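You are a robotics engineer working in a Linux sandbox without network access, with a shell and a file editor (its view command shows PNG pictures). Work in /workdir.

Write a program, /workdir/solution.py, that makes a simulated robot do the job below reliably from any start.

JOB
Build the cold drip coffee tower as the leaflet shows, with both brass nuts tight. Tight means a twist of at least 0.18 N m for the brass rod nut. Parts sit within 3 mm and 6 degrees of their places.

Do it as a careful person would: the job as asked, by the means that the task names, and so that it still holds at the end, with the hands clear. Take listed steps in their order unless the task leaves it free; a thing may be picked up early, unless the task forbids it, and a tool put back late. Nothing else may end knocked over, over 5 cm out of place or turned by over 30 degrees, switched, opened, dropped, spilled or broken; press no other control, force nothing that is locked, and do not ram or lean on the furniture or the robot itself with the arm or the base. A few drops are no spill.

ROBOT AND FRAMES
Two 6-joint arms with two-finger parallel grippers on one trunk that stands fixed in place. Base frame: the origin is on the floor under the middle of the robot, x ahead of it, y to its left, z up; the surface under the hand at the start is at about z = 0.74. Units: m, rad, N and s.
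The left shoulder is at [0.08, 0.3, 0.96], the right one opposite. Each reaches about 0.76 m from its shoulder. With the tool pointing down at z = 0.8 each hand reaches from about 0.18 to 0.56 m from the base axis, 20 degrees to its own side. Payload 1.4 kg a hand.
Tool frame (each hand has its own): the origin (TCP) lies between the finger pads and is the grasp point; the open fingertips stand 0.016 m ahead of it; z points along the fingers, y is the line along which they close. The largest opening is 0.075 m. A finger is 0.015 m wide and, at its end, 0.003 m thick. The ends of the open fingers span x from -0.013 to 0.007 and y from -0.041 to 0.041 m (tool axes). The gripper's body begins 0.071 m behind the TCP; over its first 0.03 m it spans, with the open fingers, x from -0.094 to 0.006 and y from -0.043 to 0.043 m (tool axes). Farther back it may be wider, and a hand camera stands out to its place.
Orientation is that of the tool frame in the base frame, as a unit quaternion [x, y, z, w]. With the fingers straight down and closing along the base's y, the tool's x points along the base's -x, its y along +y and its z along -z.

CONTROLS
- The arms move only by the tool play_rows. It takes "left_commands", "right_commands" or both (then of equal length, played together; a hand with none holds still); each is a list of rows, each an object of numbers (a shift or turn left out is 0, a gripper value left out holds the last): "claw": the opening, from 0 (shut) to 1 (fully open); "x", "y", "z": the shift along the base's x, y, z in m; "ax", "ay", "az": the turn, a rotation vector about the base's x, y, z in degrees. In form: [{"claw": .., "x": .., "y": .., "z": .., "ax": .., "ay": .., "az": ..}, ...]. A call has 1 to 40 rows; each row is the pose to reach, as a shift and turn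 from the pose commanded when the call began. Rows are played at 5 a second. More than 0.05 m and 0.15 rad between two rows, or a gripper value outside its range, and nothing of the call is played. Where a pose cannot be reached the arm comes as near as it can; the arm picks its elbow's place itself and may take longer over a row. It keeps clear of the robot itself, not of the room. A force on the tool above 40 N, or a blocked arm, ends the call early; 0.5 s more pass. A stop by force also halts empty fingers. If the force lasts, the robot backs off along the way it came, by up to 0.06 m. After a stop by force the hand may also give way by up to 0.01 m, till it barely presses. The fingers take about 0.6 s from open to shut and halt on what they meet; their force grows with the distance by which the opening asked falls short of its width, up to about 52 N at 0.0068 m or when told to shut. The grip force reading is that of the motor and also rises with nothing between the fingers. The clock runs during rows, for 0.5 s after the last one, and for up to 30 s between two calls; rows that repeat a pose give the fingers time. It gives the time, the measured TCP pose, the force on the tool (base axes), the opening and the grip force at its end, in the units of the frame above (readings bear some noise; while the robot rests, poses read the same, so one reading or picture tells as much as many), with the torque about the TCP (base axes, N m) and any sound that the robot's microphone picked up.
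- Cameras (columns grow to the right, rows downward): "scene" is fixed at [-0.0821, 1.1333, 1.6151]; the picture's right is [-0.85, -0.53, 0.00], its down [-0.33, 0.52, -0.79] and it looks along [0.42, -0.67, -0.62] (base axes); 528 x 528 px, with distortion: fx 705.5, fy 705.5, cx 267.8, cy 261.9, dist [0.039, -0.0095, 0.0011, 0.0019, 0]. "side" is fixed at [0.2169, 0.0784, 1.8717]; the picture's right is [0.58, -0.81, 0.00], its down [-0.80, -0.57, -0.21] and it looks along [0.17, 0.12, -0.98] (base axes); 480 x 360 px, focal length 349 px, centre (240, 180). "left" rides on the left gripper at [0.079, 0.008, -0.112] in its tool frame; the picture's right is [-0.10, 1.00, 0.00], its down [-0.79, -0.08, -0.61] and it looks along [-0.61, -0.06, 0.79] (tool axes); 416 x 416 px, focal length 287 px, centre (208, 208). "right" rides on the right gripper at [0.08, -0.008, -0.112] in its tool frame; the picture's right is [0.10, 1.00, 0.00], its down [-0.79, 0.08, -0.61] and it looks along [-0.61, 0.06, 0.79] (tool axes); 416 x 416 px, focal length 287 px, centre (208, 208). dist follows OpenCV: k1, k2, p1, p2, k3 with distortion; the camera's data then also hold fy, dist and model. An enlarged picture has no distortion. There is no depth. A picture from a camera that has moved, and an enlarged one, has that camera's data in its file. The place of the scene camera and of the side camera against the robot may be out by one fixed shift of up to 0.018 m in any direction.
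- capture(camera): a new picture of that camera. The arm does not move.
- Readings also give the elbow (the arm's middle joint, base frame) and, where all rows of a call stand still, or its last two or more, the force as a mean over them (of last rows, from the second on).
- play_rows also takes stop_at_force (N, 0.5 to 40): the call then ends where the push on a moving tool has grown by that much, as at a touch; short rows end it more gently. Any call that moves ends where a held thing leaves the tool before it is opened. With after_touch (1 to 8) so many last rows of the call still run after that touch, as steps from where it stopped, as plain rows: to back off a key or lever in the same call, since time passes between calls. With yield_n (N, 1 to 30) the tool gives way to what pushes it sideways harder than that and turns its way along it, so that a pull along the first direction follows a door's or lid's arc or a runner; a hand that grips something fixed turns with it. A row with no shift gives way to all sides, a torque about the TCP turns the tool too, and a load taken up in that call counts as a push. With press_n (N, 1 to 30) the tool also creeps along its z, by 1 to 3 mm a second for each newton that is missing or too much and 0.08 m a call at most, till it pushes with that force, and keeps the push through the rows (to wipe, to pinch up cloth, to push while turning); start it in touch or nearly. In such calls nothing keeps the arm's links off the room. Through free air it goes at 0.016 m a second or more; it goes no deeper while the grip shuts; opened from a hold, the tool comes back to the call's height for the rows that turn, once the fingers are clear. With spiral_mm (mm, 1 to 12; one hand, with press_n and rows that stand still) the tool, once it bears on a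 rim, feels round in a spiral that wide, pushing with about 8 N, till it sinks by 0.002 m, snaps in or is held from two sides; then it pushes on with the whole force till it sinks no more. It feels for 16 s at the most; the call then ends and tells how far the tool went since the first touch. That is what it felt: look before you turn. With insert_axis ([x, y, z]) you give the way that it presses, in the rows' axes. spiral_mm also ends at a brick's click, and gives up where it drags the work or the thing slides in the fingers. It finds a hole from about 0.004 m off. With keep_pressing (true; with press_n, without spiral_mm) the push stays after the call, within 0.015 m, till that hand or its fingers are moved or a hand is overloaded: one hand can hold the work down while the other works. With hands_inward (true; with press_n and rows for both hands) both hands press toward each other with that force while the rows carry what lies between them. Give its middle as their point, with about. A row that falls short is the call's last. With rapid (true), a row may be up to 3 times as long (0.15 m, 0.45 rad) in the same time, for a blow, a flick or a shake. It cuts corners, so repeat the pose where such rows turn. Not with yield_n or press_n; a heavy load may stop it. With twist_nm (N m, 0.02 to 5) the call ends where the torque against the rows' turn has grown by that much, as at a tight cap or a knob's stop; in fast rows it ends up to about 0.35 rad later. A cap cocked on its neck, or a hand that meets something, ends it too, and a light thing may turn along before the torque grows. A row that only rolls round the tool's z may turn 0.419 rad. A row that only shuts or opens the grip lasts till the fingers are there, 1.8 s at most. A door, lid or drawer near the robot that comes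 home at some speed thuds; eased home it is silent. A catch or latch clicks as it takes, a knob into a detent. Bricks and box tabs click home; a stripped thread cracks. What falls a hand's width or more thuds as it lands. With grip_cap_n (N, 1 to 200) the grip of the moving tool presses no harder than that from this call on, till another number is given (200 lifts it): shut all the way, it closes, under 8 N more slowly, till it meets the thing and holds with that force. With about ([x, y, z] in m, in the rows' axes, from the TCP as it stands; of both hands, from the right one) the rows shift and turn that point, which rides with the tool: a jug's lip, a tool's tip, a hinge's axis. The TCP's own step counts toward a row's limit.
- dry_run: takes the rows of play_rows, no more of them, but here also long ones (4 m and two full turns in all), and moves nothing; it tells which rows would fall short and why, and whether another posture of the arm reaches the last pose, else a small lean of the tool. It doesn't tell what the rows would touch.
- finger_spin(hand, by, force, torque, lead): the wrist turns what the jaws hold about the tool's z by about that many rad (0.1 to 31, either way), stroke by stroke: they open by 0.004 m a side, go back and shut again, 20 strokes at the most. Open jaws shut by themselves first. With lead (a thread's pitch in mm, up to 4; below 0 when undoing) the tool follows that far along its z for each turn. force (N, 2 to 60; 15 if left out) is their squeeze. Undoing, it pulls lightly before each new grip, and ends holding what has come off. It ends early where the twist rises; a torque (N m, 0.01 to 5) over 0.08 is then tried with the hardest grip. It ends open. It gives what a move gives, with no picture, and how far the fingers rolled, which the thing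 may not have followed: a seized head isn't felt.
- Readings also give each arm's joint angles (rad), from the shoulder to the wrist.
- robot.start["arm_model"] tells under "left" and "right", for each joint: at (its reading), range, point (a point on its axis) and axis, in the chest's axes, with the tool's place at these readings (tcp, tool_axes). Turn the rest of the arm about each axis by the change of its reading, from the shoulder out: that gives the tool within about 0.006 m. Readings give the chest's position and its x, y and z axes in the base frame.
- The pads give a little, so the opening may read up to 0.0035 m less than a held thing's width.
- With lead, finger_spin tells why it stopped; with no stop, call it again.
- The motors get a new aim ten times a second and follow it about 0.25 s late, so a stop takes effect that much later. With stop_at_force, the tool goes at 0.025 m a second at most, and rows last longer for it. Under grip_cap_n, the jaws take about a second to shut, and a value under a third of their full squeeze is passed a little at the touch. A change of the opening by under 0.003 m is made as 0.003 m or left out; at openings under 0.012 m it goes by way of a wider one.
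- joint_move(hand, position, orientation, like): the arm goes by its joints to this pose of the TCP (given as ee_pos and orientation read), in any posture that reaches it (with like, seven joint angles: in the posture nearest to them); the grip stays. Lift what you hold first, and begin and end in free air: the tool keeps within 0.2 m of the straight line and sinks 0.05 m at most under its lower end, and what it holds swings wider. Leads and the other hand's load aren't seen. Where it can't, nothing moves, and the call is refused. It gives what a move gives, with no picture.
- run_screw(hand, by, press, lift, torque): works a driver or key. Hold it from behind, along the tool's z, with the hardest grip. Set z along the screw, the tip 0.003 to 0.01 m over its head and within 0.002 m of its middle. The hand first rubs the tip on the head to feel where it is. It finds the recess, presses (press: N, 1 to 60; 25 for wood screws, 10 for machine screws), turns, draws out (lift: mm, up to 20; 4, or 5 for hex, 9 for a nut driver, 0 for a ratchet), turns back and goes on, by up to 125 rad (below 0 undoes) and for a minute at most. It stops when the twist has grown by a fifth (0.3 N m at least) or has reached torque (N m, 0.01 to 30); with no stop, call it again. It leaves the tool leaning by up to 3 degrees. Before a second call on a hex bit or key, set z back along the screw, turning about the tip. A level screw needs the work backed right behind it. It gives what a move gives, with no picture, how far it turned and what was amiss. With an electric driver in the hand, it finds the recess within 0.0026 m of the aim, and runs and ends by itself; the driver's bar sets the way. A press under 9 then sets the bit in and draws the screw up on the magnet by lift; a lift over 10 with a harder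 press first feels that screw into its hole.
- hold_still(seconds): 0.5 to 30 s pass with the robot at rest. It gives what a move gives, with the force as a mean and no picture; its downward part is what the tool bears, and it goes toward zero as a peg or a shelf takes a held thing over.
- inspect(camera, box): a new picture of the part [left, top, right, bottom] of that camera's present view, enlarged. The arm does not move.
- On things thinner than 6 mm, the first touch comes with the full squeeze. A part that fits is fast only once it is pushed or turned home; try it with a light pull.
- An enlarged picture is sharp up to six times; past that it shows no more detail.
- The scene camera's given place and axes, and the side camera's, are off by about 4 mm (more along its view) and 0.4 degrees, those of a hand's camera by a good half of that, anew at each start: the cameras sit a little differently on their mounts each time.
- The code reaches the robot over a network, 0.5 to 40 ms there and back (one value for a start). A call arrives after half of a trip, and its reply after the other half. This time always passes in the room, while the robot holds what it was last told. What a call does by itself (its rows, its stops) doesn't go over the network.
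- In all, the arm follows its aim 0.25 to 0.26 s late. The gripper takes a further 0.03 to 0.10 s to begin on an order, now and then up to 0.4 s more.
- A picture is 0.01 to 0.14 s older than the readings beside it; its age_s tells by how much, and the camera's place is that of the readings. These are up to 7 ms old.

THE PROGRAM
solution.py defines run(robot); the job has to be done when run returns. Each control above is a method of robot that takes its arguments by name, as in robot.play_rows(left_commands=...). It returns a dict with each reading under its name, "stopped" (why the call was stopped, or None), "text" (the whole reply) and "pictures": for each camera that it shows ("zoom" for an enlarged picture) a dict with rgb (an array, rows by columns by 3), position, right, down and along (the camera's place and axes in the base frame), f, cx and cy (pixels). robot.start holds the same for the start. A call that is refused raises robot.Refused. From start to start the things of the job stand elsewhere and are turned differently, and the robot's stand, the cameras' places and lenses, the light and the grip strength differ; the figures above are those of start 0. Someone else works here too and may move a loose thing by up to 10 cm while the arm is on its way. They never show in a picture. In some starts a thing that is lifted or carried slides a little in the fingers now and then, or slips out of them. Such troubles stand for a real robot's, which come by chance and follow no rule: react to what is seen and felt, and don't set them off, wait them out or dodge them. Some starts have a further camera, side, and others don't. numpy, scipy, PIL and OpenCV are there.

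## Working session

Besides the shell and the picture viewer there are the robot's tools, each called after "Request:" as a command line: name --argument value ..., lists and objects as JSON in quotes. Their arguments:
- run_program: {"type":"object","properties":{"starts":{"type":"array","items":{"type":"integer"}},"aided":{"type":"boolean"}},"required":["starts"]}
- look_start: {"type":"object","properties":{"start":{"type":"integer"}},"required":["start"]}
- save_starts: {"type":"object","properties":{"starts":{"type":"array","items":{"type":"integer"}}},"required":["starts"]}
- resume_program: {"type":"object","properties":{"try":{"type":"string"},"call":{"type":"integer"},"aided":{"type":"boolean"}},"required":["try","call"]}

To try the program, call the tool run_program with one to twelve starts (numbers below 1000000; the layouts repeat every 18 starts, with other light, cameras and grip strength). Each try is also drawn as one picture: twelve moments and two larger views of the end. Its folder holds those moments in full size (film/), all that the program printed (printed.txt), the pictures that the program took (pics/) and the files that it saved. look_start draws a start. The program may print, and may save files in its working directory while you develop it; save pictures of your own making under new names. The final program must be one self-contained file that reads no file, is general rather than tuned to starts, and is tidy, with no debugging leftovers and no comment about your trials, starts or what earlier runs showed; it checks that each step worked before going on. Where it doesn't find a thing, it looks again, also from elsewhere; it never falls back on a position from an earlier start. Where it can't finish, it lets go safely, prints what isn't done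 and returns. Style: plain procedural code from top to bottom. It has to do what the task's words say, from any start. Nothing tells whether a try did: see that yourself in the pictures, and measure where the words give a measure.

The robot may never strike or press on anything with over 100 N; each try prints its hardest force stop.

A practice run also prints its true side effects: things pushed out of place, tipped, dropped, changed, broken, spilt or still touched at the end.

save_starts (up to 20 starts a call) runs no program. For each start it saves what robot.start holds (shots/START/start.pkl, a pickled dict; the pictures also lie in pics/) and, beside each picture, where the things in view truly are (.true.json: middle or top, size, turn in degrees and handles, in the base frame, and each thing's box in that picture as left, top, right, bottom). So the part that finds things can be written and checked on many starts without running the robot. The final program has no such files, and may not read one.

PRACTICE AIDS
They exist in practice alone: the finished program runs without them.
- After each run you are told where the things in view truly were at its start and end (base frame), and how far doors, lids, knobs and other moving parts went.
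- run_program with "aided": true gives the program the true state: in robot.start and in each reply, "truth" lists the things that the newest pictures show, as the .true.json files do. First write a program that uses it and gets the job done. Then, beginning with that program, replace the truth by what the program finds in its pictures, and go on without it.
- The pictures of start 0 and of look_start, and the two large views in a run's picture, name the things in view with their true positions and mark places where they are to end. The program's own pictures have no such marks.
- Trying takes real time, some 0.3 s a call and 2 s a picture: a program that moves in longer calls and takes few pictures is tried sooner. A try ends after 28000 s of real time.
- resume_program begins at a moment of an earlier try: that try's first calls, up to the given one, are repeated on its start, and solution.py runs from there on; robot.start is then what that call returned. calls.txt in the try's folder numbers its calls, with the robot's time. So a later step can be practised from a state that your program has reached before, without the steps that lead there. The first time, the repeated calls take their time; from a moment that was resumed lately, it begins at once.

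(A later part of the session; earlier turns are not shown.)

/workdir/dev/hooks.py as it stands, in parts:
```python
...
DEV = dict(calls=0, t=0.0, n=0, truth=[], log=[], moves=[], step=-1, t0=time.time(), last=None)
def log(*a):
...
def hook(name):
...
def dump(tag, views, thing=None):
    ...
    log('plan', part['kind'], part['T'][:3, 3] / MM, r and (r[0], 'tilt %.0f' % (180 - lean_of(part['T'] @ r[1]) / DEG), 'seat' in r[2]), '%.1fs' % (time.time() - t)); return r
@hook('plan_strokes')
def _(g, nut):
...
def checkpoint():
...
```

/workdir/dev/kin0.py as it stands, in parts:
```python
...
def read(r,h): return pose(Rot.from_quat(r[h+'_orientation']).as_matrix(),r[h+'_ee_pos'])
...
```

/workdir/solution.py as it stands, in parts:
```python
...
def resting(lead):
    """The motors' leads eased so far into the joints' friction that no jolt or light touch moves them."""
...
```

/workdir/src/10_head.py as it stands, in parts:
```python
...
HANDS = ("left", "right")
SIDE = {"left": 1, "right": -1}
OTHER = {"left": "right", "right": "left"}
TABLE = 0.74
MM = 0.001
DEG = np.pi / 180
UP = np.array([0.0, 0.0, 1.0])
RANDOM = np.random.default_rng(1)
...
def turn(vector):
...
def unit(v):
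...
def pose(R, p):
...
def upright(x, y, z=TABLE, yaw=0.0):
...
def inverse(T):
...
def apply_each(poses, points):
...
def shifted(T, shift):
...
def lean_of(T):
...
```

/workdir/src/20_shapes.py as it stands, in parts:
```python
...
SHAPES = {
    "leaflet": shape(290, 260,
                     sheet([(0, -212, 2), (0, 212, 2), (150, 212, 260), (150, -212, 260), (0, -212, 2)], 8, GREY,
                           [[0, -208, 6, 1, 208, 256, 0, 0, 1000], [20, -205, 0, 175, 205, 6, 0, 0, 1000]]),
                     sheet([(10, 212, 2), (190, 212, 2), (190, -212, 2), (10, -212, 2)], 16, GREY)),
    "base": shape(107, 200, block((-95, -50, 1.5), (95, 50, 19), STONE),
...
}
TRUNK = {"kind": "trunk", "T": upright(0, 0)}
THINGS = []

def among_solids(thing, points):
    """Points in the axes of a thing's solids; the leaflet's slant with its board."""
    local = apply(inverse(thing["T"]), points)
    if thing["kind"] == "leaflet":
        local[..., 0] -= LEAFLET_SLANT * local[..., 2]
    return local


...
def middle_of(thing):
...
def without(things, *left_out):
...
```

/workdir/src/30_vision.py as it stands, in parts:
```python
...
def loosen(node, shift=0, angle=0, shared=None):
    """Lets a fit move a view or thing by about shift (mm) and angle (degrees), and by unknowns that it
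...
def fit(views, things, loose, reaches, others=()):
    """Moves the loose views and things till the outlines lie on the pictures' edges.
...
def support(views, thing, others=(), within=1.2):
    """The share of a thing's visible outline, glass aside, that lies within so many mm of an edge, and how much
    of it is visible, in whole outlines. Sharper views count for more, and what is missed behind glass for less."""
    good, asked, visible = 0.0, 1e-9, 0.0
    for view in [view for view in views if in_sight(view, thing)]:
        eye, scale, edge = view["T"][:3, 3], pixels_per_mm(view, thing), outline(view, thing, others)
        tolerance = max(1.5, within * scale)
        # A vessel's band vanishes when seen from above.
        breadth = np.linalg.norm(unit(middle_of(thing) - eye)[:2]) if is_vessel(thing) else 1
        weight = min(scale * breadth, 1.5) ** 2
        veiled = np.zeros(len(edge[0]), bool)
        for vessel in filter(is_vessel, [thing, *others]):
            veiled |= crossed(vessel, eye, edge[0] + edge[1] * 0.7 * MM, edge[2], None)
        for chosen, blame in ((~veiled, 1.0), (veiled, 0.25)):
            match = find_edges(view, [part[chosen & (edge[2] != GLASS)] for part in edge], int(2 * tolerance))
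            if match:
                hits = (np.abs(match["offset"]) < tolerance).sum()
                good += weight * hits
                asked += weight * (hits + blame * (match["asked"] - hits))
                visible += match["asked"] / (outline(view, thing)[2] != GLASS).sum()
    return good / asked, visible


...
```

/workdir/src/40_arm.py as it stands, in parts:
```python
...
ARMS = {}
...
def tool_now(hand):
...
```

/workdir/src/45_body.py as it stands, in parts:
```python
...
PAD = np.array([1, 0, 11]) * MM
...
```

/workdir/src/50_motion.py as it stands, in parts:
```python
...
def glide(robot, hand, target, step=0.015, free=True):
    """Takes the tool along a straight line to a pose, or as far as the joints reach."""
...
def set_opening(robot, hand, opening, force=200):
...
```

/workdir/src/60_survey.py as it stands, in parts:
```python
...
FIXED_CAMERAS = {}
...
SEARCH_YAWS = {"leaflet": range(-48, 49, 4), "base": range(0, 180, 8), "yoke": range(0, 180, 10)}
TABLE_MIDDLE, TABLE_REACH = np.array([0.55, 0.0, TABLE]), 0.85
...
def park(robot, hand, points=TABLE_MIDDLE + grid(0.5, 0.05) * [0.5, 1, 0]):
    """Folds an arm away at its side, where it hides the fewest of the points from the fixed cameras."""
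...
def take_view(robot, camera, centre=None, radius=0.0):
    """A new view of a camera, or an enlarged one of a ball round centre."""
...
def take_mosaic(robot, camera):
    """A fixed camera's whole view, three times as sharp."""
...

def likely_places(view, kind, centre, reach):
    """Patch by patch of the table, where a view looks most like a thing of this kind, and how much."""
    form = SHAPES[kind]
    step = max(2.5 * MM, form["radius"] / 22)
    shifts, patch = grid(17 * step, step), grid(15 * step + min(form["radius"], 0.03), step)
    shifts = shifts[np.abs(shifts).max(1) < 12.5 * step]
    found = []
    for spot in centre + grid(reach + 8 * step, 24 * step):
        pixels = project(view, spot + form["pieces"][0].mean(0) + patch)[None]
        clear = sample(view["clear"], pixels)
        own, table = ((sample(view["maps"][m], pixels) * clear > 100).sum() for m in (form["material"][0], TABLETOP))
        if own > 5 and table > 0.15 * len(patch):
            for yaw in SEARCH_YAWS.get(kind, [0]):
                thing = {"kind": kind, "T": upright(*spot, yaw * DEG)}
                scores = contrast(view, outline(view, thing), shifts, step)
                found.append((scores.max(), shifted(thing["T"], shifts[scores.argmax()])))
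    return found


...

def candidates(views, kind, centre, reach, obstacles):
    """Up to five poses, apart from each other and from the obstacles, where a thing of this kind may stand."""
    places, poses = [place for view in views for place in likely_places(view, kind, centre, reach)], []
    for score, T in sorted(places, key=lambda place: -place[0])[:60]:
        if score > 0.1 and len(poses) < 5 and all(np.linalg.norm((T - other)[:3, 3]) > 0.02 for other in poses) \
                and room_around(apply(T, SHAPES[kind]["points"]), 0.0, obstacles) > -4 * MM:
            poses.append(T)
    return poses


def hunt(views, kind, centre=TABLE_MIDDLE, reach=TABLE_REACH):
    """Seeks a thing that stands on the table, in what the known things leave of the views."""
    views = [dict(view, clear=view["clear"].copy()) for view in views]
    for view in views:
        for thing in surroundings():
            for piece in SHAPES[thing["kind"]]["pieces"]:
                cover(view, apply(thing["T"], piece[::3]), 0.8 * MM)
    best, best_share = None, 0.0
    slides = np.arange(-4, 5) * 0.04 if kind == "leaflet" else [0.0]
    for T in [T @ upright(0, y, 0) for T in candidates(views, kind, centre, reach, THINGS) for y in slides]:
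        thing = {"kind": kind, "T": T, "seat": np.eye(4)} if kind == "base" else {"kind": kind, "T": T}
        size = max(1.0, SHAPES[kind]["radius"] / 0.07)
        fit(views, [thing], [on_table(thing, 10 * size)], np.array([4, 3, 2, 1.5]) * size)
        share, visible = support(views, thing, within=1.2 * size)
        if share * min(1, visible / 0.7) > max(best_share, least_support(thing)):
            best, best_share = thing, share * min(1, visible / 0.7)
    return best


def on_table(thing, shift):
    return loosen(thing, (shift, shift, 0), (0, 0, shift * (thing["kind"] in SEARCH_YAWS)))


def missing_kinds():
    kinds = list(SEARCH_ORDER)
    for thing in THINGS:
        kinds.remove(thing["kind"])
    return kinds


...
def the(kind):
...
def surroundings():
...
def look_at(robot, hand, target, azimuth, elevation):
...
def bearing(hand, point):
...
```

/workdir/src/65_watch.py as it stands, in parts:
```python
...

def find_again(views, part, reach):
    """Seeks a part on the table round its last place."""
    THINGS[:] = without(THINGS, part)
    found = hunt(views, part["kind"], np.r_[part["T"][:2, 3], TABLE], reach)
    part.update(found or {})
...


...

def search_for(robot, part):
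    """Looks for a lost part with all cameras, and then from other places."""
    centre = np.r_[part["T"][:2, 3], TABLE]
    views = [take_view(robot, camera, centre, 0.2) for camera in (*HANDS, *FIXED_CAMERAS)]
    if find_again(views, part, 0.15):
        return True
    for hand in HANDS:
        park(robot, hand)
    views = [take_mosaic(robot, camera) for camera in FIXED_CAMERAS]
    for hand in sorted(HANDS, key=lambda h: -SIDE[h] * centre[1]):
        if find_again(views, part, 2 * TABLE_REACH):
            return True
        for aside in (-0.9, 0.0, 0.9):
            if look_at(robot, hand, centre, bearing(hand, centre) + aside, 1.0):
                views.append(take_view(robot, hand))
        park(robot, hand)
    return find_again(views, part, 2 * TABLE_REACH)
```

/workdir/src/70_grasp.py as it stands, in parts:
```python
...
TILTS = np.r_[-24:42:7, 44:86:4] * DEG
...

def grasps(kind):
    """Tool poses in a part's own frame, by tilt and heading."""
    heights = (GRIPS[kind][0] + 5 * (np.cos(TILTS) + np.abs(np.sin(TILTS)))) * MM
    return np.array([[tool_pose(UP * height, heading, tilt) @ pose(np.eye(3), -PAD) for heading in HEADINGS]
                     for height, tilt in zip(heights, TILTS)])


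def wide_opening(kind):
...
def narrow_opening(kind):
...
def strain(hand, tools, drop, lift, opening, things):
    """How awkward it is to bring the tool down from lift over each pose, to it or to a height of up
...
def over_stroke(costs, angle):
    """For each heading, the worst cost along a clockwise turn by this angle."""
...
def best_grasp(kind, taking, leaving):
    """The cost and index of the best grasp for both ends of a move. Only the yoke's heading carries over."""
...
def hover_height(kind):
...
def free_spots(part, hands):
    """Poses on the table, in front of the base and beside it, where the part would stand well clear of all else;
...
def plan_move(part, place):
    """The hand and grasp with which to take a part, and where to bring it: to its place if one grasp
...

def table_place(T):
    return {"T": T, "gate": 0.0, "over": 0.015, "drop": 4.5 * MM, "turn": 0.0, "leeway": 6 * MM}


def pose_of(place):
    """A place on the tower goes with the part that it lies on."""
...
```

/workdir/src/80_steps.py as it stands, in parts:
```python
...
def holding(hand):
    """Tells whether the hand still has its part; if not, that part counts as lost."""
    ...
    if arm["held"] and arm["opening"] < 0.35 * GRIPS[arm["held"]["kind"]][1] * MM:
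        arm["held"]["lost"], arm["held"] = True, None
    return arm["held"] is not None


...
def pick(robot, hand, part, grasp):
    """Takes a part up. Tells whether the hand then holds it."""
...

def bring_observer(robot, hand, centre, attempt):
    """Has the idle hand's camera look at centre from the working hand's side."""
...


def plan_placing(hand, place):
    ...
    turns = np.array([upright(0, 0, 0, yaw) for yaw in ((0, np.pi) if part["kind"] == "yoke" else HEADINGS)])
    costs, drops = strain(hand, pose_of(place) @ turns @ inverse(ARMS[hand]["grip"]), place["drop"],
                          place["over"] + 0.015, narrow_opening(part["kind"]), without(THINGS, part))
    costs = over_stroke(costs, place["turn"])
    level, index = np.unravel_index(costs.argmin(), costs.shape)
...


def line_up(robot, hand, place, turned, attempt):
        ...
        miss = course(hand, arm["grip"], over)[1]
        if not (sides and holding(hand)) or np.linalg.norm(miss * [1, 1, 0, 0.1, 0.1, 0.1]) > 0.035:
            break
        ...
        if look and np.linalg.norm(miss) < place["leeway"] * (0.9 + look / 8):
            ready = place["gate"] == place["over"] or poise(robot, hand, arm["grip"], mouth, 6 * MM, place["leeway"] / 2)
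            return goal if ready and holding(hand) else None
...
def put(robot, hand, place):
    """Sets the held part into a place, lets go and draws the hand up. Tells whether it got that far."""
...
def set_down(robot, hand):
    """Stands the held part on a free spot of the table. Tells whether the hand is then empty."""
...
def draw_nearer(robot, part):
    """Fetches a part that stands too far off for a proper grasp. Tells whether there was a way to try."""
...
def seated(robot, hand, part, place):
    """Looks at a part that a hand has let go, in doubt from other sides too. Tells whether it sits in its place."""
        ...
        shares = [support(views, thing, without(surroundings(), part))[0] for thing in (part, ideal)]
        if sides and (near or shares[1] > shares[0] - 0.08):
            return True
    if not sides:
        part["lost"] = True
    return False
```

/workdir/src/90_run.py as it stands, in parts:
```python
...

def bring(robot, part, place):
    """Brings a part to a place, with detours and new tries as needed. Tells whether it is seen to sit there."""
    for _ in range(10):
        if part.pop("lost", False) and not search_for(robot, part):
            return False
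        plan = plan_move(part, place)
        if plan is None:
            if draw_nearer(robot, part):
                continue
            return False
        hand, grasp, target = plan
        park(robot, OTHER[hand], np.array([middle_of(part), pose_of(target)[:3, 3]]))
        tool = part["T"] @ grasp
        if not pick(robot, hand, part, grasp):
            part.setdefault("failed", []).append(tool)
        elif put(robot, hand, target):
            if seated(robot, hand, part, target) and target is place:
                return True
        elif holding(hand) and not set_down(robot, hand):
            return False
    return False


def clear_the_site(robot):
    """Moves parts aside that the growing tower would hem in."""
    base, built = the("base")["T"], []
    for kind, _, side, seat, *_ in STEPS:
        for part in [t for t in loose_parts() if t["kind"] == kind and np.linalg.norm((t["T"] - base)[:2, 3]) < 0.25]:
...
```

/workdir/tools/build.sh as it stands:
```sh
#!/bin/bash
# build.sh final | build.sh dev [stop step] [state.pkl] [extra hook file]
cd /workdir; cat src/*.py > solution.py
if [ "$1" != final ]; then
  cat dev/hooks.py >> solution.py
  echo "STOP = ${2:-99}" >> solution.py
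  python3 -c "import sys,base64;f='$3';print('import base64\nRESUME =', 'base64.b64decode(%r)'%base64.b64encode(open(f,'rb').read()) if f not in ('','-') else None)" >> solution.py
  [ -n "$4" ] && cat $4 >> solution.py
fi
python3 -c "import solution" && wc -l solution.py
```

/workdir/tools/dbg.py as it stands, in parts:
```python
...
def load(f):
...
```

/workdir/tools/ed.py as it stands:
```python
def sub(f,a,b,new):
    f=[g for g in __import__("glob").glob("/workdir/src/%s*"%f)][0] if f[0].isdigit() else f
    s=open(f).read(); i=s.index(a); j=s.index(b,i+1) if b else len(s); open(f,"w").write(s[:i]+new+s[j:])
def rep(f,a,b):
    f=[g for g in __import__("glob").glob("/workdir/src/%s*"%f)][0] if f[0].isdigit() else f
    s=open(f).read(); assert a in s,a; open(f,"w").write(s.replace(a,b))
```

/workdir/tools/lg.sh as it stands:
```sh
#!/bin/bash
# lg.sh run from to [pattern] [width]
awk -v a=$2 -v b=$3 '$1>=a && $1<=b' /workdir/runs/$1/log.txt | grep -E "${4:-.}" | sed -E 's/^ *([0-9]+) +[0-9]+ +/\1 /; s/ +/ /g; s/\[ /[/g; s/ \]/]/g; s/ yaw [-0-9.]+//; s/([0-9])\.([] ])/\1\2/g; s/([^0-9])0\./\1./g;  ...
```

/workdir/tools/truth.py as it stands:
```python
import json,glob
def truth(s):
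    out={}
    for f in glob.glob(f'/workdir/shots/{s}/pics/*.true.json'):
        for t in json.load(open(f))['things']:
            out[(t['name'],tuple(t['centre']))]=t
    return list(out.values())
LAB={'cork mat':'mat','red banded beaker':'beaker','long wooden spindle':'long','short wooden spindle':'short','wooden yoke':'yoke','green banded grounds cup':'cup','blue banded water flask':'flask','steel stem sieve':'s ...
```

```bash
cd /workdir
cat > /tmp/e.py <<'E'
exec(open('/workdir/tools/ed.py').read())
rep('20','''TRUNK = {''','''# How far a part may lean after a fall, in degrees.
TOPPLED = {"beaker": (90, 180), "cup": (90, 180), "flask": (90, 180), "nut": (90,), "long": (90,), "short": (90,),
           "sieve": (105,), "valve": (96,)}
TRUNK = {''')
rep('20','''def among_solids''','''def resting(kind, x, y, yaw, lean):
    """The pose of a thing that rests on the table, with its middle over x, y."""
    R = turn(UP * yaw) @ turn([0, lean, 0])
    foot = [x, y] - R[:2, 2] * SHAPES[kind]["height"] / 2
    return pose(R, [*foot, TABLE - (SHAPES[kind]["points"] @ R[2]).min(initial=0)])


def among_solids''')
rep('30','''        # A vessel's band vanishes when seen from above.
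        breadth = np.linalg.norm(unit(middle_of(thing) - eye)[:2])''','''        # A vessel's band vanishes when seen end-on.
        breadth = np.linalg.norm(np.cross(unit(middle_of(thing) - eye), thing["T"][:3, 2]))''')
rep('60','def likely_places(view, kind, centre, reach):','def likely_places(view, kind, centre, reach, lean):')
rep('60','''            for yaw in SEARCH_YAWS.get(kind, [0]):
                thing = {"kind": kind, "T": upright(*spot, yaw * DEG)}''','''            for yaw in range(0, 360, 10) if lean % 180 else SEARCH_YAWS.get(kind, [0]):
                thing = {"kind": kind, "T": resting(kind, *spot[:2], yaw * DEG, lean * DEG)}''')
rep('60','def candidates(views, kind, centre, reach, obstacles):','def candidates(views, kind, centre, reach, obstacles, lean=0):')
rep('60','likely_places(view, kind, centre, reach)]','likely_places(view, kind, centre, reach, lean)]')
rep('60','''reach=TABLE_REACH):
    """Seeks a thing that stands on the table''','''reach=TABLE_REACH, leans=(0,)):
    """Seeks a thing that rests on the table''')
rep('60','''    for T in [T @ upright(0, y, 0) for T in candidates(views, kind, centre, reach, THINGS) for y in slides]:''',
'''    starts = [T for lean in leans for T in candidates(views, kind, centre, reach, THINGS, lean)]
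    for T in [T @ upright(0, y, 0) for T in starts for y in slides]:''')
sub('60','def on_table','def missing_kinds','''def shows_yaw(thing):
    return thing["kind"] in SEARCH_YAWS or np.sin(lean_of(thing["T"])) > 0.5


def on_table(thing, shift):
    return loosen(thing, (shift, shift, 0), (0, 0, shift * shows_yaw(thing)))


''')
rep('65','(thing["kind"] in SEARCH_YAWS)','shows_yaw(thing)')
rep('65','def find_again(views, part, reach):','def find_again(views, part, reach, leans=(0,)):')
rep('65','TABLE], reach)','TABLE], reach, leans)')
sub('65','def search_for',None,'''def search_for(robot, part):
    """Looks for a lost part, upright or toppled, with all cameras, and then from other places."""
    centre, leans = np.r_[part["T"][:2, 3], TABLE], (0, *TOPPLED.get(part["kind"], ()))
    hands = sorted(HANDS, key=lambda h: -SIDE[h] * centre[1])
    park(robot, hands[1], centre[None])
    look_at(robot, hands[0], centre, bearing(hands[0], centre), 0.9)
    views = [take_view(robot, camera, centre, 0.2) for camera in (hands[0], *FIXED_CAMERAS)]
    if find_again(views, part, 0.15, leans):
        return True
    for hand in HANDS:
        park(robot, hand)
    views = [take_mosaic(robot, camera) for camera in FIXED_CAMERAS]
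    for hand in hands:
        if find_again(views, part, 2 * TABLE_REACH, leans):
            return True
        targets = [centre, centre] + [np.array([x, y * SIDE[hand], TABLE]) for x in (0.35, 0.65) for y in (0.15, 0.5)]
        for target, aside in zip(targets, (-0.9, 0.9, 0, 0, 0, 0)):
            if look_at(robot, hand, target, bearing(hand, target) + aside, 1.0):
                views.append(take_view(robot, hand))
        park(robot, hand)
    return find_again(views, part, 2 * TABLE_REACH, leans)


def check_way_up(robot, part):
    """Tells from close, low views whether a squat part that has fallen lies upside down, and notes its pose."""
    centre, views = middle_of(part), []
    hand = "left" if centre[1] > 0 else "right"
    for aside in (-0.6, 0.6):
        if look_at(robot, hand, centre, bearing(hand, centre) + aside, 0.4):
            views.append(take_view(robot, hand, centre, 0.06))
    poses = [resting(part["kind"], *centre[:2], 0, lean) for lean in (0, np.pi)]
    shares = np.zeros(2)
    for view in views:
        for i, T in enumerate(poses):
            trial = dict(part, T=T)
            fit([view], [trial], [on_table(trial, 8)], (6, 4, 2.5, 1.5), without(THINGS, part))
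            shares[i] += support([view], trial, without(THINGS, part), 0.7)[0]
    part["T"] = poses[shares.argmax()]


def recover(robot, part):
    """Finds a part anew if it is lost. Tells whether its pose is then known."""
    if part.pop("lost", False) and not search_for(robot, part):
        return False
    if part.pop("fallen", False) and part["kind"] in ("nut", "lid", "spreader") and not shows_yaw(part):
        check_way_up(robot, part)
    return True


''')
rep('70','def grasps(kind):','def grasps(kind, tilts=TILTS):')
rep('70','(np.cos(TILTS) + np.abs(np.sin(TILTS)))','(np.cos(tilts) + np.abs(np.sin(tilts)))')
rep('70','zip(heights, TILTS)','zip(heights, tilts)')
rep('70','''def table_place(T):
    return {"T": T, "gate": 0.0, "over": 0.015, "drop": 4.5 * MM, "turn": 0.0, "leeway": 6 * MM}''','''def slope_cost(tools):
    """Fingers that close on a sloping line would catch under a round part."""
    return 40 * tools[..., 2, 1] ** 2


def plan_righting(part):
    """The hand and grasp with which to take a toppled part, and a place on the table where it is let go:
    upright if that can be done, else on its side, or tipped so far that it sinks onto its foot. None if there is no way."""
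    kind = part["kind"]
    tools = grasps(kind, np.arange(-140, 141, 5) * DEG)

    def costs(hand, T, drop):
        things = without(THINGS, part) + [dict(part, T=T)]
        return strain(hand, T @ tools, drop, hover_height(kind) + drop, wide_opening(kind), things)[0].min(0) \\
            + slope_cost(T @ tools)

    taking = {hand: costs(hand, part["T"], 0) for hand in HANDS}
    for lean, drop in ((0, 4.5 * MM), (TOPPLED[kind][0], 4.5 * MM) if kind in TOPPLED else (65, 0.03)):
        plans = [(np.inf,)]
        for hand in [hand for hand in HANDS if np.isfinite(taking[hand].min())]:
            for spot in free_spots(part, [hand])[:12 if lean else 4]:
                T = resting(kind, *spot[:2, 3], RANDOM.uniform(0, 2 * np.pi), lean * DEG)
                cost, index = best_grasp(kind, taking[hand], costs(hand, T, drop))
                plans.append((cost, hand, tools[index], table_place(T, drop)))
        cost, *plan = min(plans, key=lambda plan: plan[0])
        if np.isfinite(cost):
            return plan
    return None


def table_place(T, drop=4.5 * MM):
    return {"T": T, "gate": 0.0, "over": drop + 0.01, "drop": drop, "turn": 0.0, "leeway": 6 * MM}''')
rep('80','''        arm["held"]["lost"], arm["held"] = True, None''','''        arm["held"].update(lost=True, fallen=True)
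        arm["held"] = None''')
rep('80','''        if not (sides and holding(hand)) or''','''        if not (holding(hand) and (sides or "seat" not in place)) or''')
rep('80','''ready = place["gate"] == place["over"] or poise''','''ready = place["gate"] in (0, place["over"]) or poise''')
rep('80','''    costs, drops = strain(hand, pose_of(place) @ turns @ inverse(ARMS[hand]["grip"]), place["drop"],
                          place["over"] + 0.015, narrow_opening(part["kind"]), without(THINGS, part))
    costs = over_stroke(costs, place["turn"])''','''    tools = pose_of(place) @ turns @ inverse(ARMS[hand]["grip"])
    costs, drops = strain(hand, tools, place["drop"], place["over"] + 0.015, narrow_opening(part["kind"]), without(THINGS, part))
    costs = over_stroke(costs + slope_cost(tools), place["turn"])''')
sub('80','''    if not sides:
        part["lost"] = True''',None,'''    part["lost"] = part["fallen"] = not sides
    return False


''')
rep('80','''shares[0] - 0.08):
            return True''','''shares[0] - 0.08):
            part["lost"] = part["fallen"] = False
            return True''')
sub('90','def bring','def clear_the_site','''def bring(robot, part, place):
    """Brings a part to a place, with detours and new tries as needed. Tells whether it is seen to sit there."""
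    for _ in range(14):
        if not recover(robot, part):
            break
        plan = plan_move(part, place) if lean_of(part["T"]) < 1 else plan_righting(part)
        if plan is None:
            if lean_of(part["T"]) < 1 and not draw_nearer(robot, part):
                break
            continue
        hand, grasp, target = plan
        park(robot, OTHER[hand], np.array([middle_of(part), pose_of(target)[:3, 3]]))
        tool = part["T"] @ grasp
        if not pick(robot, hand, part, grasp):
            part.setdefault("failed", []).append(tool)
        elif not put(robot, hand, target) and holding(hand):
            if not set_down(robot, hand):
                break
        elif lean_of(pose_of(target)) > 1:
            part.update(lost=True, fallen=True)
        elif np.linalg.norm((pose_of(target) - part["T"])[:2, 3]) < 0.03 and seated(robot, hand, part, target):
            if target is place:
                return True
    return False


''')
rep('dev/hooks.py',"@hook('plan_strokes')",'''@hook('plan_righting')
def _(g, part):
    t = time.time(); r = g(part)
    log('plan', part['kind'], part['T'][:3, 3] / MM, r and (r[0], 'tilt %.0f' % (180 - lean_of(part['T'] @ r[1]) / DEG), False), 'RIGHT', part['T'][:3, 2], r and round(lean_of(r[2]['T']) / DEG), '%.1fs' % (time.time() - t)); return r
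@hook('find_again')
def _(g, views, part, *a):
    dump('find', views, part); r = g(views, part, *a); log(' found', r, middle_of(part) / MM, part['T'][:3, 2], '%.2f' % support(views, part, surroundings())[0]); return r
@hook('take_view')
def _(g, *a):
    DEV['recent'] = DEV.get('recent', [])[-1:] + [g(*a)]; return DEV['recent'][-1]
@hook('check_way_up')
def _(g, robot, part):
    g(robot, part); dump('wayup', DEV['recent'], part); log('WAYUP', part['T'][2, 2]); c = middle_of(part)
    for t in sorted(DEV['truth'], key=lambda t: np.linalg.norm(t['centre'] - c))[:1]: log(' TRUTH', t['name'], t['centre'], t['foot_top_z'], t['tilt'], t['yaw'])
@hook('plan_strokes')''')
E
python3 /tmp/e.py; cat > /tmp/p.py <<'E'
exec(open('/workdir/tools/dbg.py').read())
a,t,c,f,h,_,_=pickle.load(open('runs/020_start11/state00.pkl','rb')); ARMS.update(a); THINGS[:]=t
for kind,lean in [('long',90),('nut',180),('nut',90),('lid',180),('valve',96),('flask',90),('sieve',105),('beaker',180)][int(sys.argv[1])::2]:
    p=the(kind); T0=p['T']; out=[]; t0=time.time()
    for yaw in (0,90,180,270) if lean<180 else (0,):
        p['T']=resting(kind,*T0[:2,3],yaw*DEG,lean*DEG); r=plan_righting(p)
        out.append(r and '%s th%.0f tau%.0f ->%.0f'%(r[0][0],180-lean_of(p['T']@r[1])/DEG,180-lean_of(r[1])/DEG,lean_of(r[2]['T'])/DEG))
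    p['T']=T0; print(kind,lean,T0[:2,3],out,'%.0fs'%(time.time()-t0),flush=True)
E
python3 /tmp/p.py 0 & python3 /tmp/p.py 1; wait
```

```text
nut 180 [0.41 0.11] ['r th55 tau125 ->90'] 37s
lid 180 [0.38 0.39] [None] 27s
long 90 [ 0.37 -0.32] ['r th20 tau110 ->90', 'r th25 tau65 ->0', 'r th20 tau70 ->0', 'r th25 tau65 ->0'] 67s
flask 90 [0.49 0.07] ['l th15 tau105 ->90', 'l th25 tau65 ->0', 'l th55 tau35 ->0', 'r th46 tau45 ->0'] 102s
nut 90 [0.41 0.11] ['l th25 tau115 ->90', 'l th55 tau35 ->0', 'l th55 tau35 ->0', 'l th25 tau115 ->90'] 102s
beaker 180 [ 0.27 -0.47] ['r th40 tau140 ->90'] 17s
valve 96 [ 0.52 -0.5 ] ['r th29 tau125 ->96', 'r th26 tau70 ->0', 'r th51 tau45 ->0', 'r th24 tau120 ->96'] 50s
sieve 105 [ 0.44 -0.3 ] ['r th10 tau115 ->105', 'r th0 tau105 ->105', 'r th10 tau95 ->105', 'r th5 tau110 ->105'] 58s
```

```bash
cd /workdir && cat > /tmp/e.py <<'E'
exec(open('/workdir/tools/ed.py').read())
sub('70','''    kind = part["kind"]
    tools = grasps(kind, np''','def table_place','''    kind = part["kind"]
    lift, opening, tools = hover_height(kind), wide_opening(kind), grasps(kind, np.arange(-148, 149, 4) * DEG)
    takes = part["T"] @ tools
    takes[..., 2, 3] += (TABLE + 9 * MM - apply_each(takes, PAD[None])[..., 0, 2]).clip(0)
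    taking = {hand: strain(hand, takes, 0, lift, opening, THINGS)[0][0] + slope_cost(takes) for hand in HANDS}
    for lean, drop in ((0, 4.5 * MM), (TOPPLED[kind][0], 4.5 * MM) if kind in TOPPLED else (65, 0.03)):
        plans = [(np.inf,)]
        for hand in [hand for hand in HANDS if np.isfinite(taking[hand].min())]:
            rows = np.isfinite(taking[hand].min(1))
            for spot in free_spots(part, [hand])[:6]:
                poses = np.array([resting(kind, *spot[:2, 3], yaw, lean * DEG) @ upright(0, 0, 0, spin)
                                  for yaw in HEADINGS for spin in (0, np.pi)])
                leaving = strain(hand, poses @ tools[rows, :1], drop, lift + drop, opening, without(THINGS, part))[0].min(0)
                # With its foot away from the robot, a lying part is easiest to stand up.
                leaving += 2 * poses[:, :3, 2] @ turn(UP * bearing(hand, spot[:3, 3]))[:, 0] * (kind in TOPPLED)
                cost, index = best_grasp(kind, taking[hand][rows], leaving)
                plans.append((cost, hand, inverse(part["T"]) @ takes[rows][index],
                              table_place(poses[leaving[index[0]].argmin()], drop)))
        cost, *plan = min(plans, key=lambda plan: plan[0])
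        if np.isfinite(cost):
            return plan
    return None


''')
E
python3 /tmp/e.py; sed -i "s/->%.0f'%/->%.0f@%.0f'%/; s/lean_of(r\[2\]\['T'\])\/DEG))/lean_of(r[2]['T'])\/DEG,np.arctan2(*r[2]['T'][1::-1,2])\/DEG))/" /tmp/p.py; python3 /tmp/p.py 0 & python3 /tmp/p.py 1; wait
```

```text
nut 180 [0.41 0.11] ['l th52 tau128 ->90@60'] 4s
lid 180 [0.38 0.39] ['l th52 tau128 ->65@72'] 2s
long 90 [ 0.37 -0.32] ['r th14 tau104 ->90@90', 'l th54 tau36 ->0@0', 'r th22 tau68 ->0@0', 'r th22 tau68 ->0@0'] 29s
flask 90 [0.49 0.07] ['l th14 tau104 ->90@60', 'l th38 tau52 ->0@0', 'l th58 tau32 ->0@0', 'r th47 tau44 ->0@0'] 39s
beaker 180 [ 0.27 -0.47] ['r th44 tau136 ->90@78'] 4s
nut 90 [0.41 0.11] ['l th26 tau116 ->90@48', 'l th54 tau36 ->0@0', 'l th54 tau36 ->0@0', 'r th22 tau68 ->90@-126'] 45s
valve 96 [ 0.52 -0.5 ] ['r th20 tau116 ->96@90', 'r th28 tau68 ->0@0', 'r th48 tau48 ->0@0', 'r th8 tau104 ->96@168'] 29s
sieve 105 [ 0.44 -0.3 ] ['r th1 tau104 ->105@108', 'r th1 tau104 ->105@-126', 'r th9 tau96 ->105@168', 'r th49 tau56 ->0@0'] 34s
```

```bash
cd /workdir && cat > dev/x_topple.py <<'E'
def truth_of(part):
    c = middle_of(part)
    for t in sorted(DEV['truth'], key=lambda t: np.linalg.norm(t['centre'] - c))[:1]: log(' TRUTH', t['name'], t['centre'], t['foot_top_z'], t['tilt'], t['yaw'])
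@hook('clear_the_site')
def _(g, robot):
    y = the('mat')['T'][1, 3]
    todo = min({.229: ['far lid', 'flip nut'], .404: ['far mat', 'drop cup'], -.055: ['drop long', 'flip lid', 'drop sieve'], MATY2: ['drop valve', 'flip spreader', 'drop nut']}.items(), key=lambda kv: abs(kv[0] - y))[1]
    for task in todo:
        what, kind = task.split(); part = the(kind); DEV['limit'] = DEV['calls'] + 300
        log('==== STEP', 0, (kind,), what)
        hand = 'left' if part['T'][1, 3] > 0 else 'right'
        place = table_place(free_spots(part, [hand])[0])
        if what == 'drop':
            hand, grasp, _ = plan_move(part, place); park(robot, OTHER[hand])
            if pick(robot, hand, part, grasp):
                glide(robot, hand, shifted(tool_now(hand), UP * 0.02) @ pose(turn([0.9, 0, 0]), 0)); set_opening(robot, hand, 0.075); set_opening(robot, hand, 0.075)
                ARMS[hand]['held'] = None; part.update(lost=True, fallen=True)
        if what == 'flip':
            for _ in range(4):
                part['T'] = part['T'] @ pose(turn([0, np.pi, 0]), UP * SHAPES[kind]['height'])
                hand, grasp, target = plan_righting(part); park(robot, OTHER[hand])
                pick(robot, hand, part, grasp) and put(robot, hand, target)
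                part.update(lost=True, fallen=True)
                if kind != 'nut' or lean_of(target['T']) < 1: break
                recover(robot, part)
        log('RESULT', kind, bring(robot, part, place)); truth_of(part); checkpoint()
    raise SystemExit
E
python3 -c "
import pickle
L=pickle.load(open('dev/layouts.pkl','rb'))
print({s:round(float([t for t in L[s] if t['kind']=='mat'][0]['T'][1,3]),3) for s in range(18)})"
```

```text
{0: 0.322, 1: -0.002, 2: 0.029, 3: 0.123, 4: 0.509, 5: 0.28, 6: 0.266, 7: 0.036, 8: 0.456, 9: 0.229, 10: 0.227, 11: -0.055, 12: -0.062, 13: 0.055, 14: 0.116, 15: 0.404, 16: -0.039, 17: -0.058}
```

```bash
cd /workdir && sed -i 's/MATY2/.509/' dev/x_topple.py && tools/build.sh dev 99 - dev/x_topple.py
```

```text
2327 solution.py
```

Request:
run_program --starts '[4,9,11,15]' --aided true

```text
start 4: the program ran to its end; ended at 565 s after 324 calls; force stops 0; side effects: ct spreader is still touched; picture: runs/021_start4/film.png
truly, at the start (base frame, m): cork mat middle [0.515, 0.509, 0.744], turned -33.0 degrees; red banded beaker middle [0.545, -0.423, 0.772], turned -155.0 degrees; long wooden spindle middle [0.559, 0.327, 0.784], turned -139.0 degrees; short wooden spindle middle [0.553, 0.134, 0.771], turned 12.0 degrees; wooden yoke middle [0.557, 0.228, 0.745], turned -9.0 degrees; long wooden spindle middle [0.41, -0.263, 0.784], turned 108.0 degrees; short wooden spindle middle [0.618, -0.226, 0.771], turned 131.0 degrees; wooden yoke middle [0.483, -0.171, 0.745], turned -94.0 degrees; green banded grounds cup middle [0.319, 0.286, 0.768], turned 165.0 degrees; blue banded water flask middle [0.746, 0.312, 0.783], turned 34.0 degrees; steel stem sieve middle [0.356, 0.162, 0.761],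 turned -134.0 degrees; white drip spreader middle [0.351, -0.358, 0.747], turned 71.0 degrees; blue drip valve middle [0.555, -0.184, 0.792], turned -88.0 degrees; wooden flask lid middle [0.398, 0.47, 0.747], turned -145.0 degrees; brass rod nut middle [0.348, 0.073, 0.748], turned 174.0 degrees; brass rod nut middle [0.347, -0.007, 0.748], turned -112.0 degrees
truly, at the end (base frame, m): cork mat middle [0.515, 0.509, 0.744], turned -33.0 degrees; red banded beaker middle [0.545, -0.423, 0.772], turned -155.0 degrees; long wooden spindle middle [0.559, 0.327, 0.784], turned -139.0 degrees; short wooden spindle middle [0.553, 0.134, 0.771], turned 12.0 degrees; wooden yoke middle [0.557, 0.228, 0.745], turned -9.0 degrees; long wooden spindle middle [0.41, -0.263, 0.784], turned 108.0 degrees; short wooden spindle middle [0.618, -0.226, 0.771], turned 131.0 degrees; wooden yoke middle [0.483, -0.171, 0.745], turned -94.0 degrees; green banded grounds cup middle [0.319, 0.286, 0.768], turned 165.0 degrees; blue banded water flask middle [0.746, 0.312, 0.783], turned 34.0 degrees; steel stem sieve middle [0.356, 0.162, 0.761], turned -134.0 degrees; white drip spreader middle [0.328, 0.033, 0.792], turned 132.0 degrees; blue drip valve middle [0.466, -0.352, 0.792], turned 10.0 degrees; wooden flask lid middle [0.398, 0.47, 0.747], turned -145.0 degrees; brass rod nut middle [0.342, 0.046, 0.748], turned 87.0 degrees; brass rod nut middle [0.344, -0.023, 0.748], turned -119.0 degrees
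step -1  324   565 end real 839 cpu 168 mem 392

start 9: the program ran to its end; ended at 435 s after 227 calls; force stops 0; side effects: none; picture: runs/021_start9/film.png
truly, at the start (base frame, m): cork mat middle [0.268, 0.229, 0.744], turned 127.0 degrees; red banded beaker middle [0.558, -0.328, 0.772], turned 78.0 degrees; long wooden spindle middle [0.417, 0.332, 0.784], turned -72.0 degrees; short wooden spindle middle [0.531, 0.403, 0.771], turned 48.0 degrees; wooden yoke middle [0.411, 0.199, 0.745], turned -75.0 degrees; long wooden spindle middle [0.522, -0.175, 0.784], turned 39.0 degrees; short wooden spindle middle [0.344, -0.481, 0.771], turned 82.0 degrees; wooden yoke middle [0.399, -0.317, 0.745], turned 109.0 degrees; green banded grounds cup middle [0.271, 0.077, 0.768], turned -116.0 degrees; blue banded water flask middle [0.578, 0.334, 0.783], turned -2.0 degrees; steel stem sieve middle [0.525, -0.492, 0.761], turned 129.0 degrees; white drip spreader middle [0.271, -0.233, 0.747], turned -39.0 degrees; blue drip valve middle [0.578, -0.011, 0.792], turned 156.0 degrees; wooden flask lid middle [0.779, 0.215, 0.747], turned 58.0 degrees; brass rod nut middle [0.37, -0.191, 0.748], turned 167.0 degrees; brass rod nut middle [0.583, -0.203, 0.748], turned -158.0 degrees
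truly, at the end (base frame, m): cork mat middle [0.268, 0.229, 0.744], turned 127.0 degrees; red banded beaker middle [0.558, -0.328, 0.772], turned 78.0 degrees; long wooden spindle middle [0.417, 0.332, 0.784], turned -72.0 degrees; short wooden spindle middle [0.531, 0.403, 0.771], turned 48.0 degrees; wooden yoke middle [0.411, 0.199, 0.745], turned -75.0 degrees; long wooden spindle middle [0.522, -0.175, 0.784], turned 39.0 degrees; short wooden spindle middle [0.344, -0.481, 0.771], turned 82.0 degrees; wooden yoke middle [0.399, -0.317, 0.745], turned 109.0 degrees; green banded grounds cup middle [0.271, 0.077, 0.768], turned -116.0 degrees; blue banded water flask middle [0.55, 0.332, 0.783], turned 7.0 degrees; steel stem sieve middle [0.525, -0.492, 0.761], turned 129.0 degrees; white drip spreader middle [0.271, -0.233, 0.747], turned -39.0 degrees; blue drip valve middle [0.578, -0.011, 0.792], turned 156.0 degrees; wooden flask lid middle [0.269, -0.071, 0.747], turned -32.0 degrees; brass rod nut middle [0.37, -0.191, 0.748], turned 167.0 degrees; brass rod nut middle [0.463, -0.247, 0.748], turned -159.0 degrees
step -1  227   435 end real 615 cpu 117 mem 334

start 11: the program ran to its end; ended at 482 s after 257 calls; force stops 0; side effects: ct lid is still touched; picture: runs/021_start11/film.png
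truly, at the start (base frame, m): cork mat middle [0.323, -0.055, 0.744], turned -15.0 degrees; red banded beaker middle [0.268, -0.459, 0.772], turned 13.0 degrees; long wooden spindle middle [0.579, 0.208, 0.784], turned 99.0 degrees; short wooden spindle middle [0.586, 0.01, 0.771], turned -17.0 degrees; wooden yoke middle [0.469, 0.251, 0.745], turned 82.0 degrees; long wooden spindle middle [0.363, -0.311, 0.784], turned 19.0 degrees; short wooden spindle middle [0.675, -0.41, 0.771], turned 13.0 degrees; wooden yoke middle [0.622, -0.288, 0.745], turned -54.0 degrees; green banded grounds cup middle [0.275, -0.205, 0.768], turned -45.0 degrees; blue banded water flask middle [0.481, 0.075, 0.783], turned -113.0 degrees; steel stem sieve middle [0.438, -0.29, 0.761], turned -28.0 degrees; white drip spreader middle [0.405, -0.492, 0.747], turned 155.0 degrees; blue drip valve middle [0.519, -0.492, 0.792], turned 43.0 degrees; wooden flask lid middle [0.367, 0.39, 0.747], turned -123.0 degrees; brass rod nut middle [0.279, 0.132, 0.748], turned 47.0 degrees; brass rod nut middle [0.395, 0.111, 0.748], turned -68.0 degrees
truly, at the end (base frame, m): 
step -1  257   482 end real 764 cpu 146 mem 391

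start 15: the program ran to its end; ended at 374 s after 213 calls; force stops 0; side effects: none; picture: runs/021_start15/film.png
truly, at the start (base frame, m): cork mat middle [0.77, 0.404, 0.744], turned -161.0 degrees; red banded beaker middle [0.677, -0.45, 0.772], turned -125.0 degrees; long wooden spindle middle [0.709, 0.175, 0.784], turned 0.0 degrees; short wooden spindle middle [0.535, 0.412, 0.771], turned 174.0 degrees; wooden yoke middle [0.593, 0.262, 0.745], turned 94.0 degrees; long wooden spindle middle [0.535, -0.334, 0.784], turned 172.0 degrees; short wooden spindle middle [0.46, -0.352, 0.771], turned 43.0 degrees; wooden yoke middle [0.643, -0.205, 0.745], turned 75.0 degrees; green banded grounds cup middle [0.485, -0.043, 0.768], turned -122.0 degrees; blue banded water flask middle [0.476, 0.093, 0.783], turned -175.0 degrees; steel stem sieve middle [0.472, -0.163, 0.761], turned -13.0 degrees; white drip spreader middle [0.473, -0.249, 0.747], turned 142.0 degrees; blue drip valve middle [0.567, -0.453, 0.792], turned 54.0 degrees; wooden flask lid middle [0.455, 0.281, 0.747], turned -123.0 degrees; brass rod nut middle [0.715, 0.119, 0.748], turned 5.0 degrees; brass rod nut middle [0.469, 0.167, 0.748], turned 84.0 degrees
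truly, at the end (base frame, m): cork mat middle [0.462, 0.401, 0.744], turned -159.0 degrees; red banded beaker middle [0.677, -0.45, 0.772], turned -125.0 degrees; long wooden spindle middle [0.709, 0.175, 0.784], turned 0.0 degrees; short wooden spindle middle [0.535, 0.412, 0.771], turned 174.0 degrees; wooden yoke middle [0.593, 0.262, 0.745], turned 94.0 degrees; long wooden spindle middle [0.535, -0.334, 0.784], turned 172.0 degrees; short wooden spindle middle [0.46, -0.352, 0.771], turned 43.0 degrees; wooden yoke middle [0.643, -0.205, 0.745], turned 75.0 degrees; green banded grounds cup middle [0.411, -0.122, 0.768], turned 45.0 degrees; blue banded water flask middle [0.476, 0.093, 0.783], turned -175.0 degrees; steel stem sieve middle [0.465, -0.167, 0.761], turned -12.0 degrees; white drip spreader middle [0.473, -0.249, 0.747], turned 142.0 degrees; blue drip valve middle [0.567, -0.453, 0.792], turned 54.0 degrees; wooden flask lid middle [0.455, 0.281, 0.747], turned -123.0 degrees; brass rod nut middle [0.715, 0.119, 0.748], turned 5.0 degrees; brass rod nut middle [0.469, 0.167, 0.748], turned 84.0 degrees
step -1  213   374 end real 515 cpu 103 mem 321
```

```bash
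cd /workdir && for s in 4 9 11 15; do echo "# $s"; tools/lg.sh 021_start$s 70 2000 'STEP|RESULT|plan |found|WAYUP|TRUTH|SOUND|Trace|ABORT|draw_|pick F|put F' 130 | head -50; done
```

```text
# 4
75 ==== STEP 0 ('valve',) drop
75 plan valve [557.9 -188.2 740] ('right', 'tilt 25', F) 4.9s
90 SOUND thud
95 found T [583.5 -341 751.6] [.2 -1 -.1] .81
95 plan valve [575 -290 757.1] ('right', 'tilt 7', F) RIGHT [.2 -1 -.1] 96 8.3s
99 found T [543.7 -429.7 772.5] [0 0 1] .69
130 found T [295.2 22.6 751.6] [-.6 -.8 -.1] .78
130 plan valve [327.6 62.9 757.1] ('right', 'tilt 17', F) RIGHT [-.6 -.8 -.1] 0 3.9s
161 TRUTH blue drip valve [.431, -.382, .792] [.74, .844] 0 4.0
161 plan valve [432 -387.3 740.3] ('right', 'tilt 25', F) 4.1s
195 TRUTH blue drip valve [.466, -.352, .792] [.74, .844] 0 10.0
195 RESULT valve T
195 TRUTH blue drip valve [.466, -.352, .792] [.74, .844] 0 10.0
195 ==== STEP 0 ('spreader',) flip
195 plan spreader [351.4 -363.3 754] ('right', 'tilt 52', F) RIGHT [0 0 -1] 65 2.0s
199 found T [352 -363.2 747] [0 0 1] .67
200 pick F
204 found F [352.3 -367.2 747] [0 0 -1] .31
224 found T [351.5 -363.3 747] [0 0 1] .96
227 WAYUP 1.0
227 TRUTH white drip spreader [.351, -.358, .747] [.74, .754] 0 71.0
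227 plan spreader [351.5 -363.3 740] ('right', 'tilt 11', F) 3.2s
250 put F
250 put F
250 put F
250 put F
250 put F
250 put F
250 put F
250 put F
250 put F
250 put F
250 put F
250 put F
250 put F
250 put F
250 put F
250 put F
250 put F
250 put F
250 put F
250 put F
250 put F
250 put F
250 put F
250 put F
250 put F
250 put F
250 put F
250 put F
# 9
75 ==== STEP 0 ('lid',) far
75 plan lid [789.5 199.7 740] None 2.4s
88 draw_nearer T
93 found T [718.2 212.3 747.5] [0 0 1] .89
93 plan lid [718.2 212.3 740] ('left', 'tilt 52', F) 2.5s
97 found T [561.7 323.1 783] [0 0 1] .82
98 pick F
98 plan lid [718.6 212.2 740] ('left', 'tilt 52', F) 2.9s
125 TRUTH wooden flask lid [.269, -.071, .747] [.74, .755] 0 -32.0
125 RESULT lid T
125 TRUTH wooden flask lid [.269, -.071, .747] [.74, .755] 0 -32.0
125 ==== STEP 0 ('nut',) flip
125 plan nut [580.9 -215.8 756] ('right', 'tilt 52', F) RIGHT [0 0 -1] 90 2.5s
135 pick F
140 found T [580.9 -215.6 748] [0 0 1] .97
144 WAYUP 1.0
144 TRUTH brass rod nut [.583, -.203, .748] [.74, .756] 0 -158.0
144 plan nut [580.9 -215.6 756] ('right', 'tilt 52', F) RIGHT [0 0 -1] 90 1.6s
151 pick F
156 found T [578 -214.5 752.5] [1 -.2 0] .87
156 plan nut [585.7 -216.4 752.5] ('right', 'tilt 18', F) RIGHT [-1 .2 -0] 90 5.7s
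184 found T [425 -496.8 748] [0 0 1] 1.00
188 WAYUP 1.0
188 TRUTH brass rod nut [.435, -.485, .748] [.74, .756] 0 -171.0
188 plan nut [425 -496.8 756] ('right', 'tilt 52', F) RIGHT [0 0 -1] 90 3.2s
191 pick F
195 found T [424.9 -496.9 748] [0 0 1] .92
199 WAYUP 1.0
199 TRUTH brass rod nut [.435, -.485, .748] [.74, .756] 0 -171.0
199 plan nut [424.9 -496.9 740] ('right', 'tilt 18', F) 3.4s
227 TRUTH brass rod nut [.463, -.247, .748] [.74, .756] 0 -159.0
227 RESULT nut T
227 TRUTH brass rod nut [.463, -.247, .748] [.74, .756] 0 -159.0
# 11
76 ==== STEP 0 ('long',) drop
76 plan long [368.8 -317.4 740] ('right', 'tilt 18', F) 4.7s
96 found T [358 -429.9 753] [.3 .9 0] .88
96 plan long [343.6 -471.5 753] ('right', 'tilt 15', F) RIGHT [.3 .9 0] 0 5.3s
124 TRUTH long wooden spindle [.497, -.365, .784] [.74, .828] 180 -4.0
124 plan long [503.3 -373.7 739.9] ('right', 'tilt 25', F) 7.3s
150 TRUTH long wooden spindle [.462, -.361, .785] [.741, .83] 179 1.0
150 RESULT long T
150 TRUTH long wooden spindle [.462, -.361, .785] [.741, .83] 179 1.0
150 ==== STEP 0 ('lid',) flip
150 plan lid [380.6 388.5 755] ('left', 'tilt 52', F) RIGHT [0 0 -1] 65 2.4s
173 put F
178 found F [300.4 256.5 891.7] [-.5 .1 -.8] .34
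197 found F [94.8 448.4 1023.2] [-.2 -.6 -.8] .00
212 found F [93.7 446.8 1021.8] [-.2 -.6 -.8] .00
226 found F [93.7 446.8 1021.8] [-.2 -.6 -.8] .00
226 RESULT lid F
226 TRUTH wooden flask lid [.367, .39, .747] [.74, .755] 0 -123.0
226 ==== STEP 0 ('sieve',) drop
226 plan sieve [443.9 -297.1 740] ('right', 'tilt 18', F) 5.3s
230 found T [383.9 -338.6 761.5] [0 0 1] .91
231 pick F
231 plan sieve [384 -338.5 740] ('right', 'tilt 18', F) 4.6s
257 TRUTH brass rod nut [.279, .132, .748] [.74, .756] 0 47.0
257 RESULT sieve T
257 TRUTH brass rod nut [.279, .132, .748] [.74, .756] 0 47.0
# 15
75 ==== STEP 0 ('mat',) far
75 plan mat [771.3 424 740] None 1.7s
105 draw_nearer T
105 plan mat [457.9 448.6 744.1] ('left', 'tilt 17', F) 2.8s
133 TRUTH cork mat [.462, .401, .744] [.74, .749] 0 -159.0
133 RESULT mat T
133 TRUTH cork mat [.462, .401, .744] [.74, .749] 0 -159.0
133 ==== STEP 0 ('cup',) drop
133 plan cup [493.8 -32.4 740] ('right', 'tilt 25', F) 5.6s
153 found T [514.7 -147.7 767.3] [.5 -.8 0] .69
153 plan cup [499.7 -124 767.3] ('right', 'tilt 32', F) RIGHT [.5 -.8 0] 0 10.8s
181 TRUTH green banded grounds cup [.447, -.053, .768] [.74, .796] 0 56.0
181 plan cup [456.1 -43.4 740.1] ('right', 'tilt 25', F) 5.3s
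213 TRUTH green banded grounds cup [.411, -.122, .768] [.74, .796] 0 45.0
213 RESULT cup T
213 TRUTH green banded grounds cup [.411, -.122, .768] [.74, .796] 0 45.0
```

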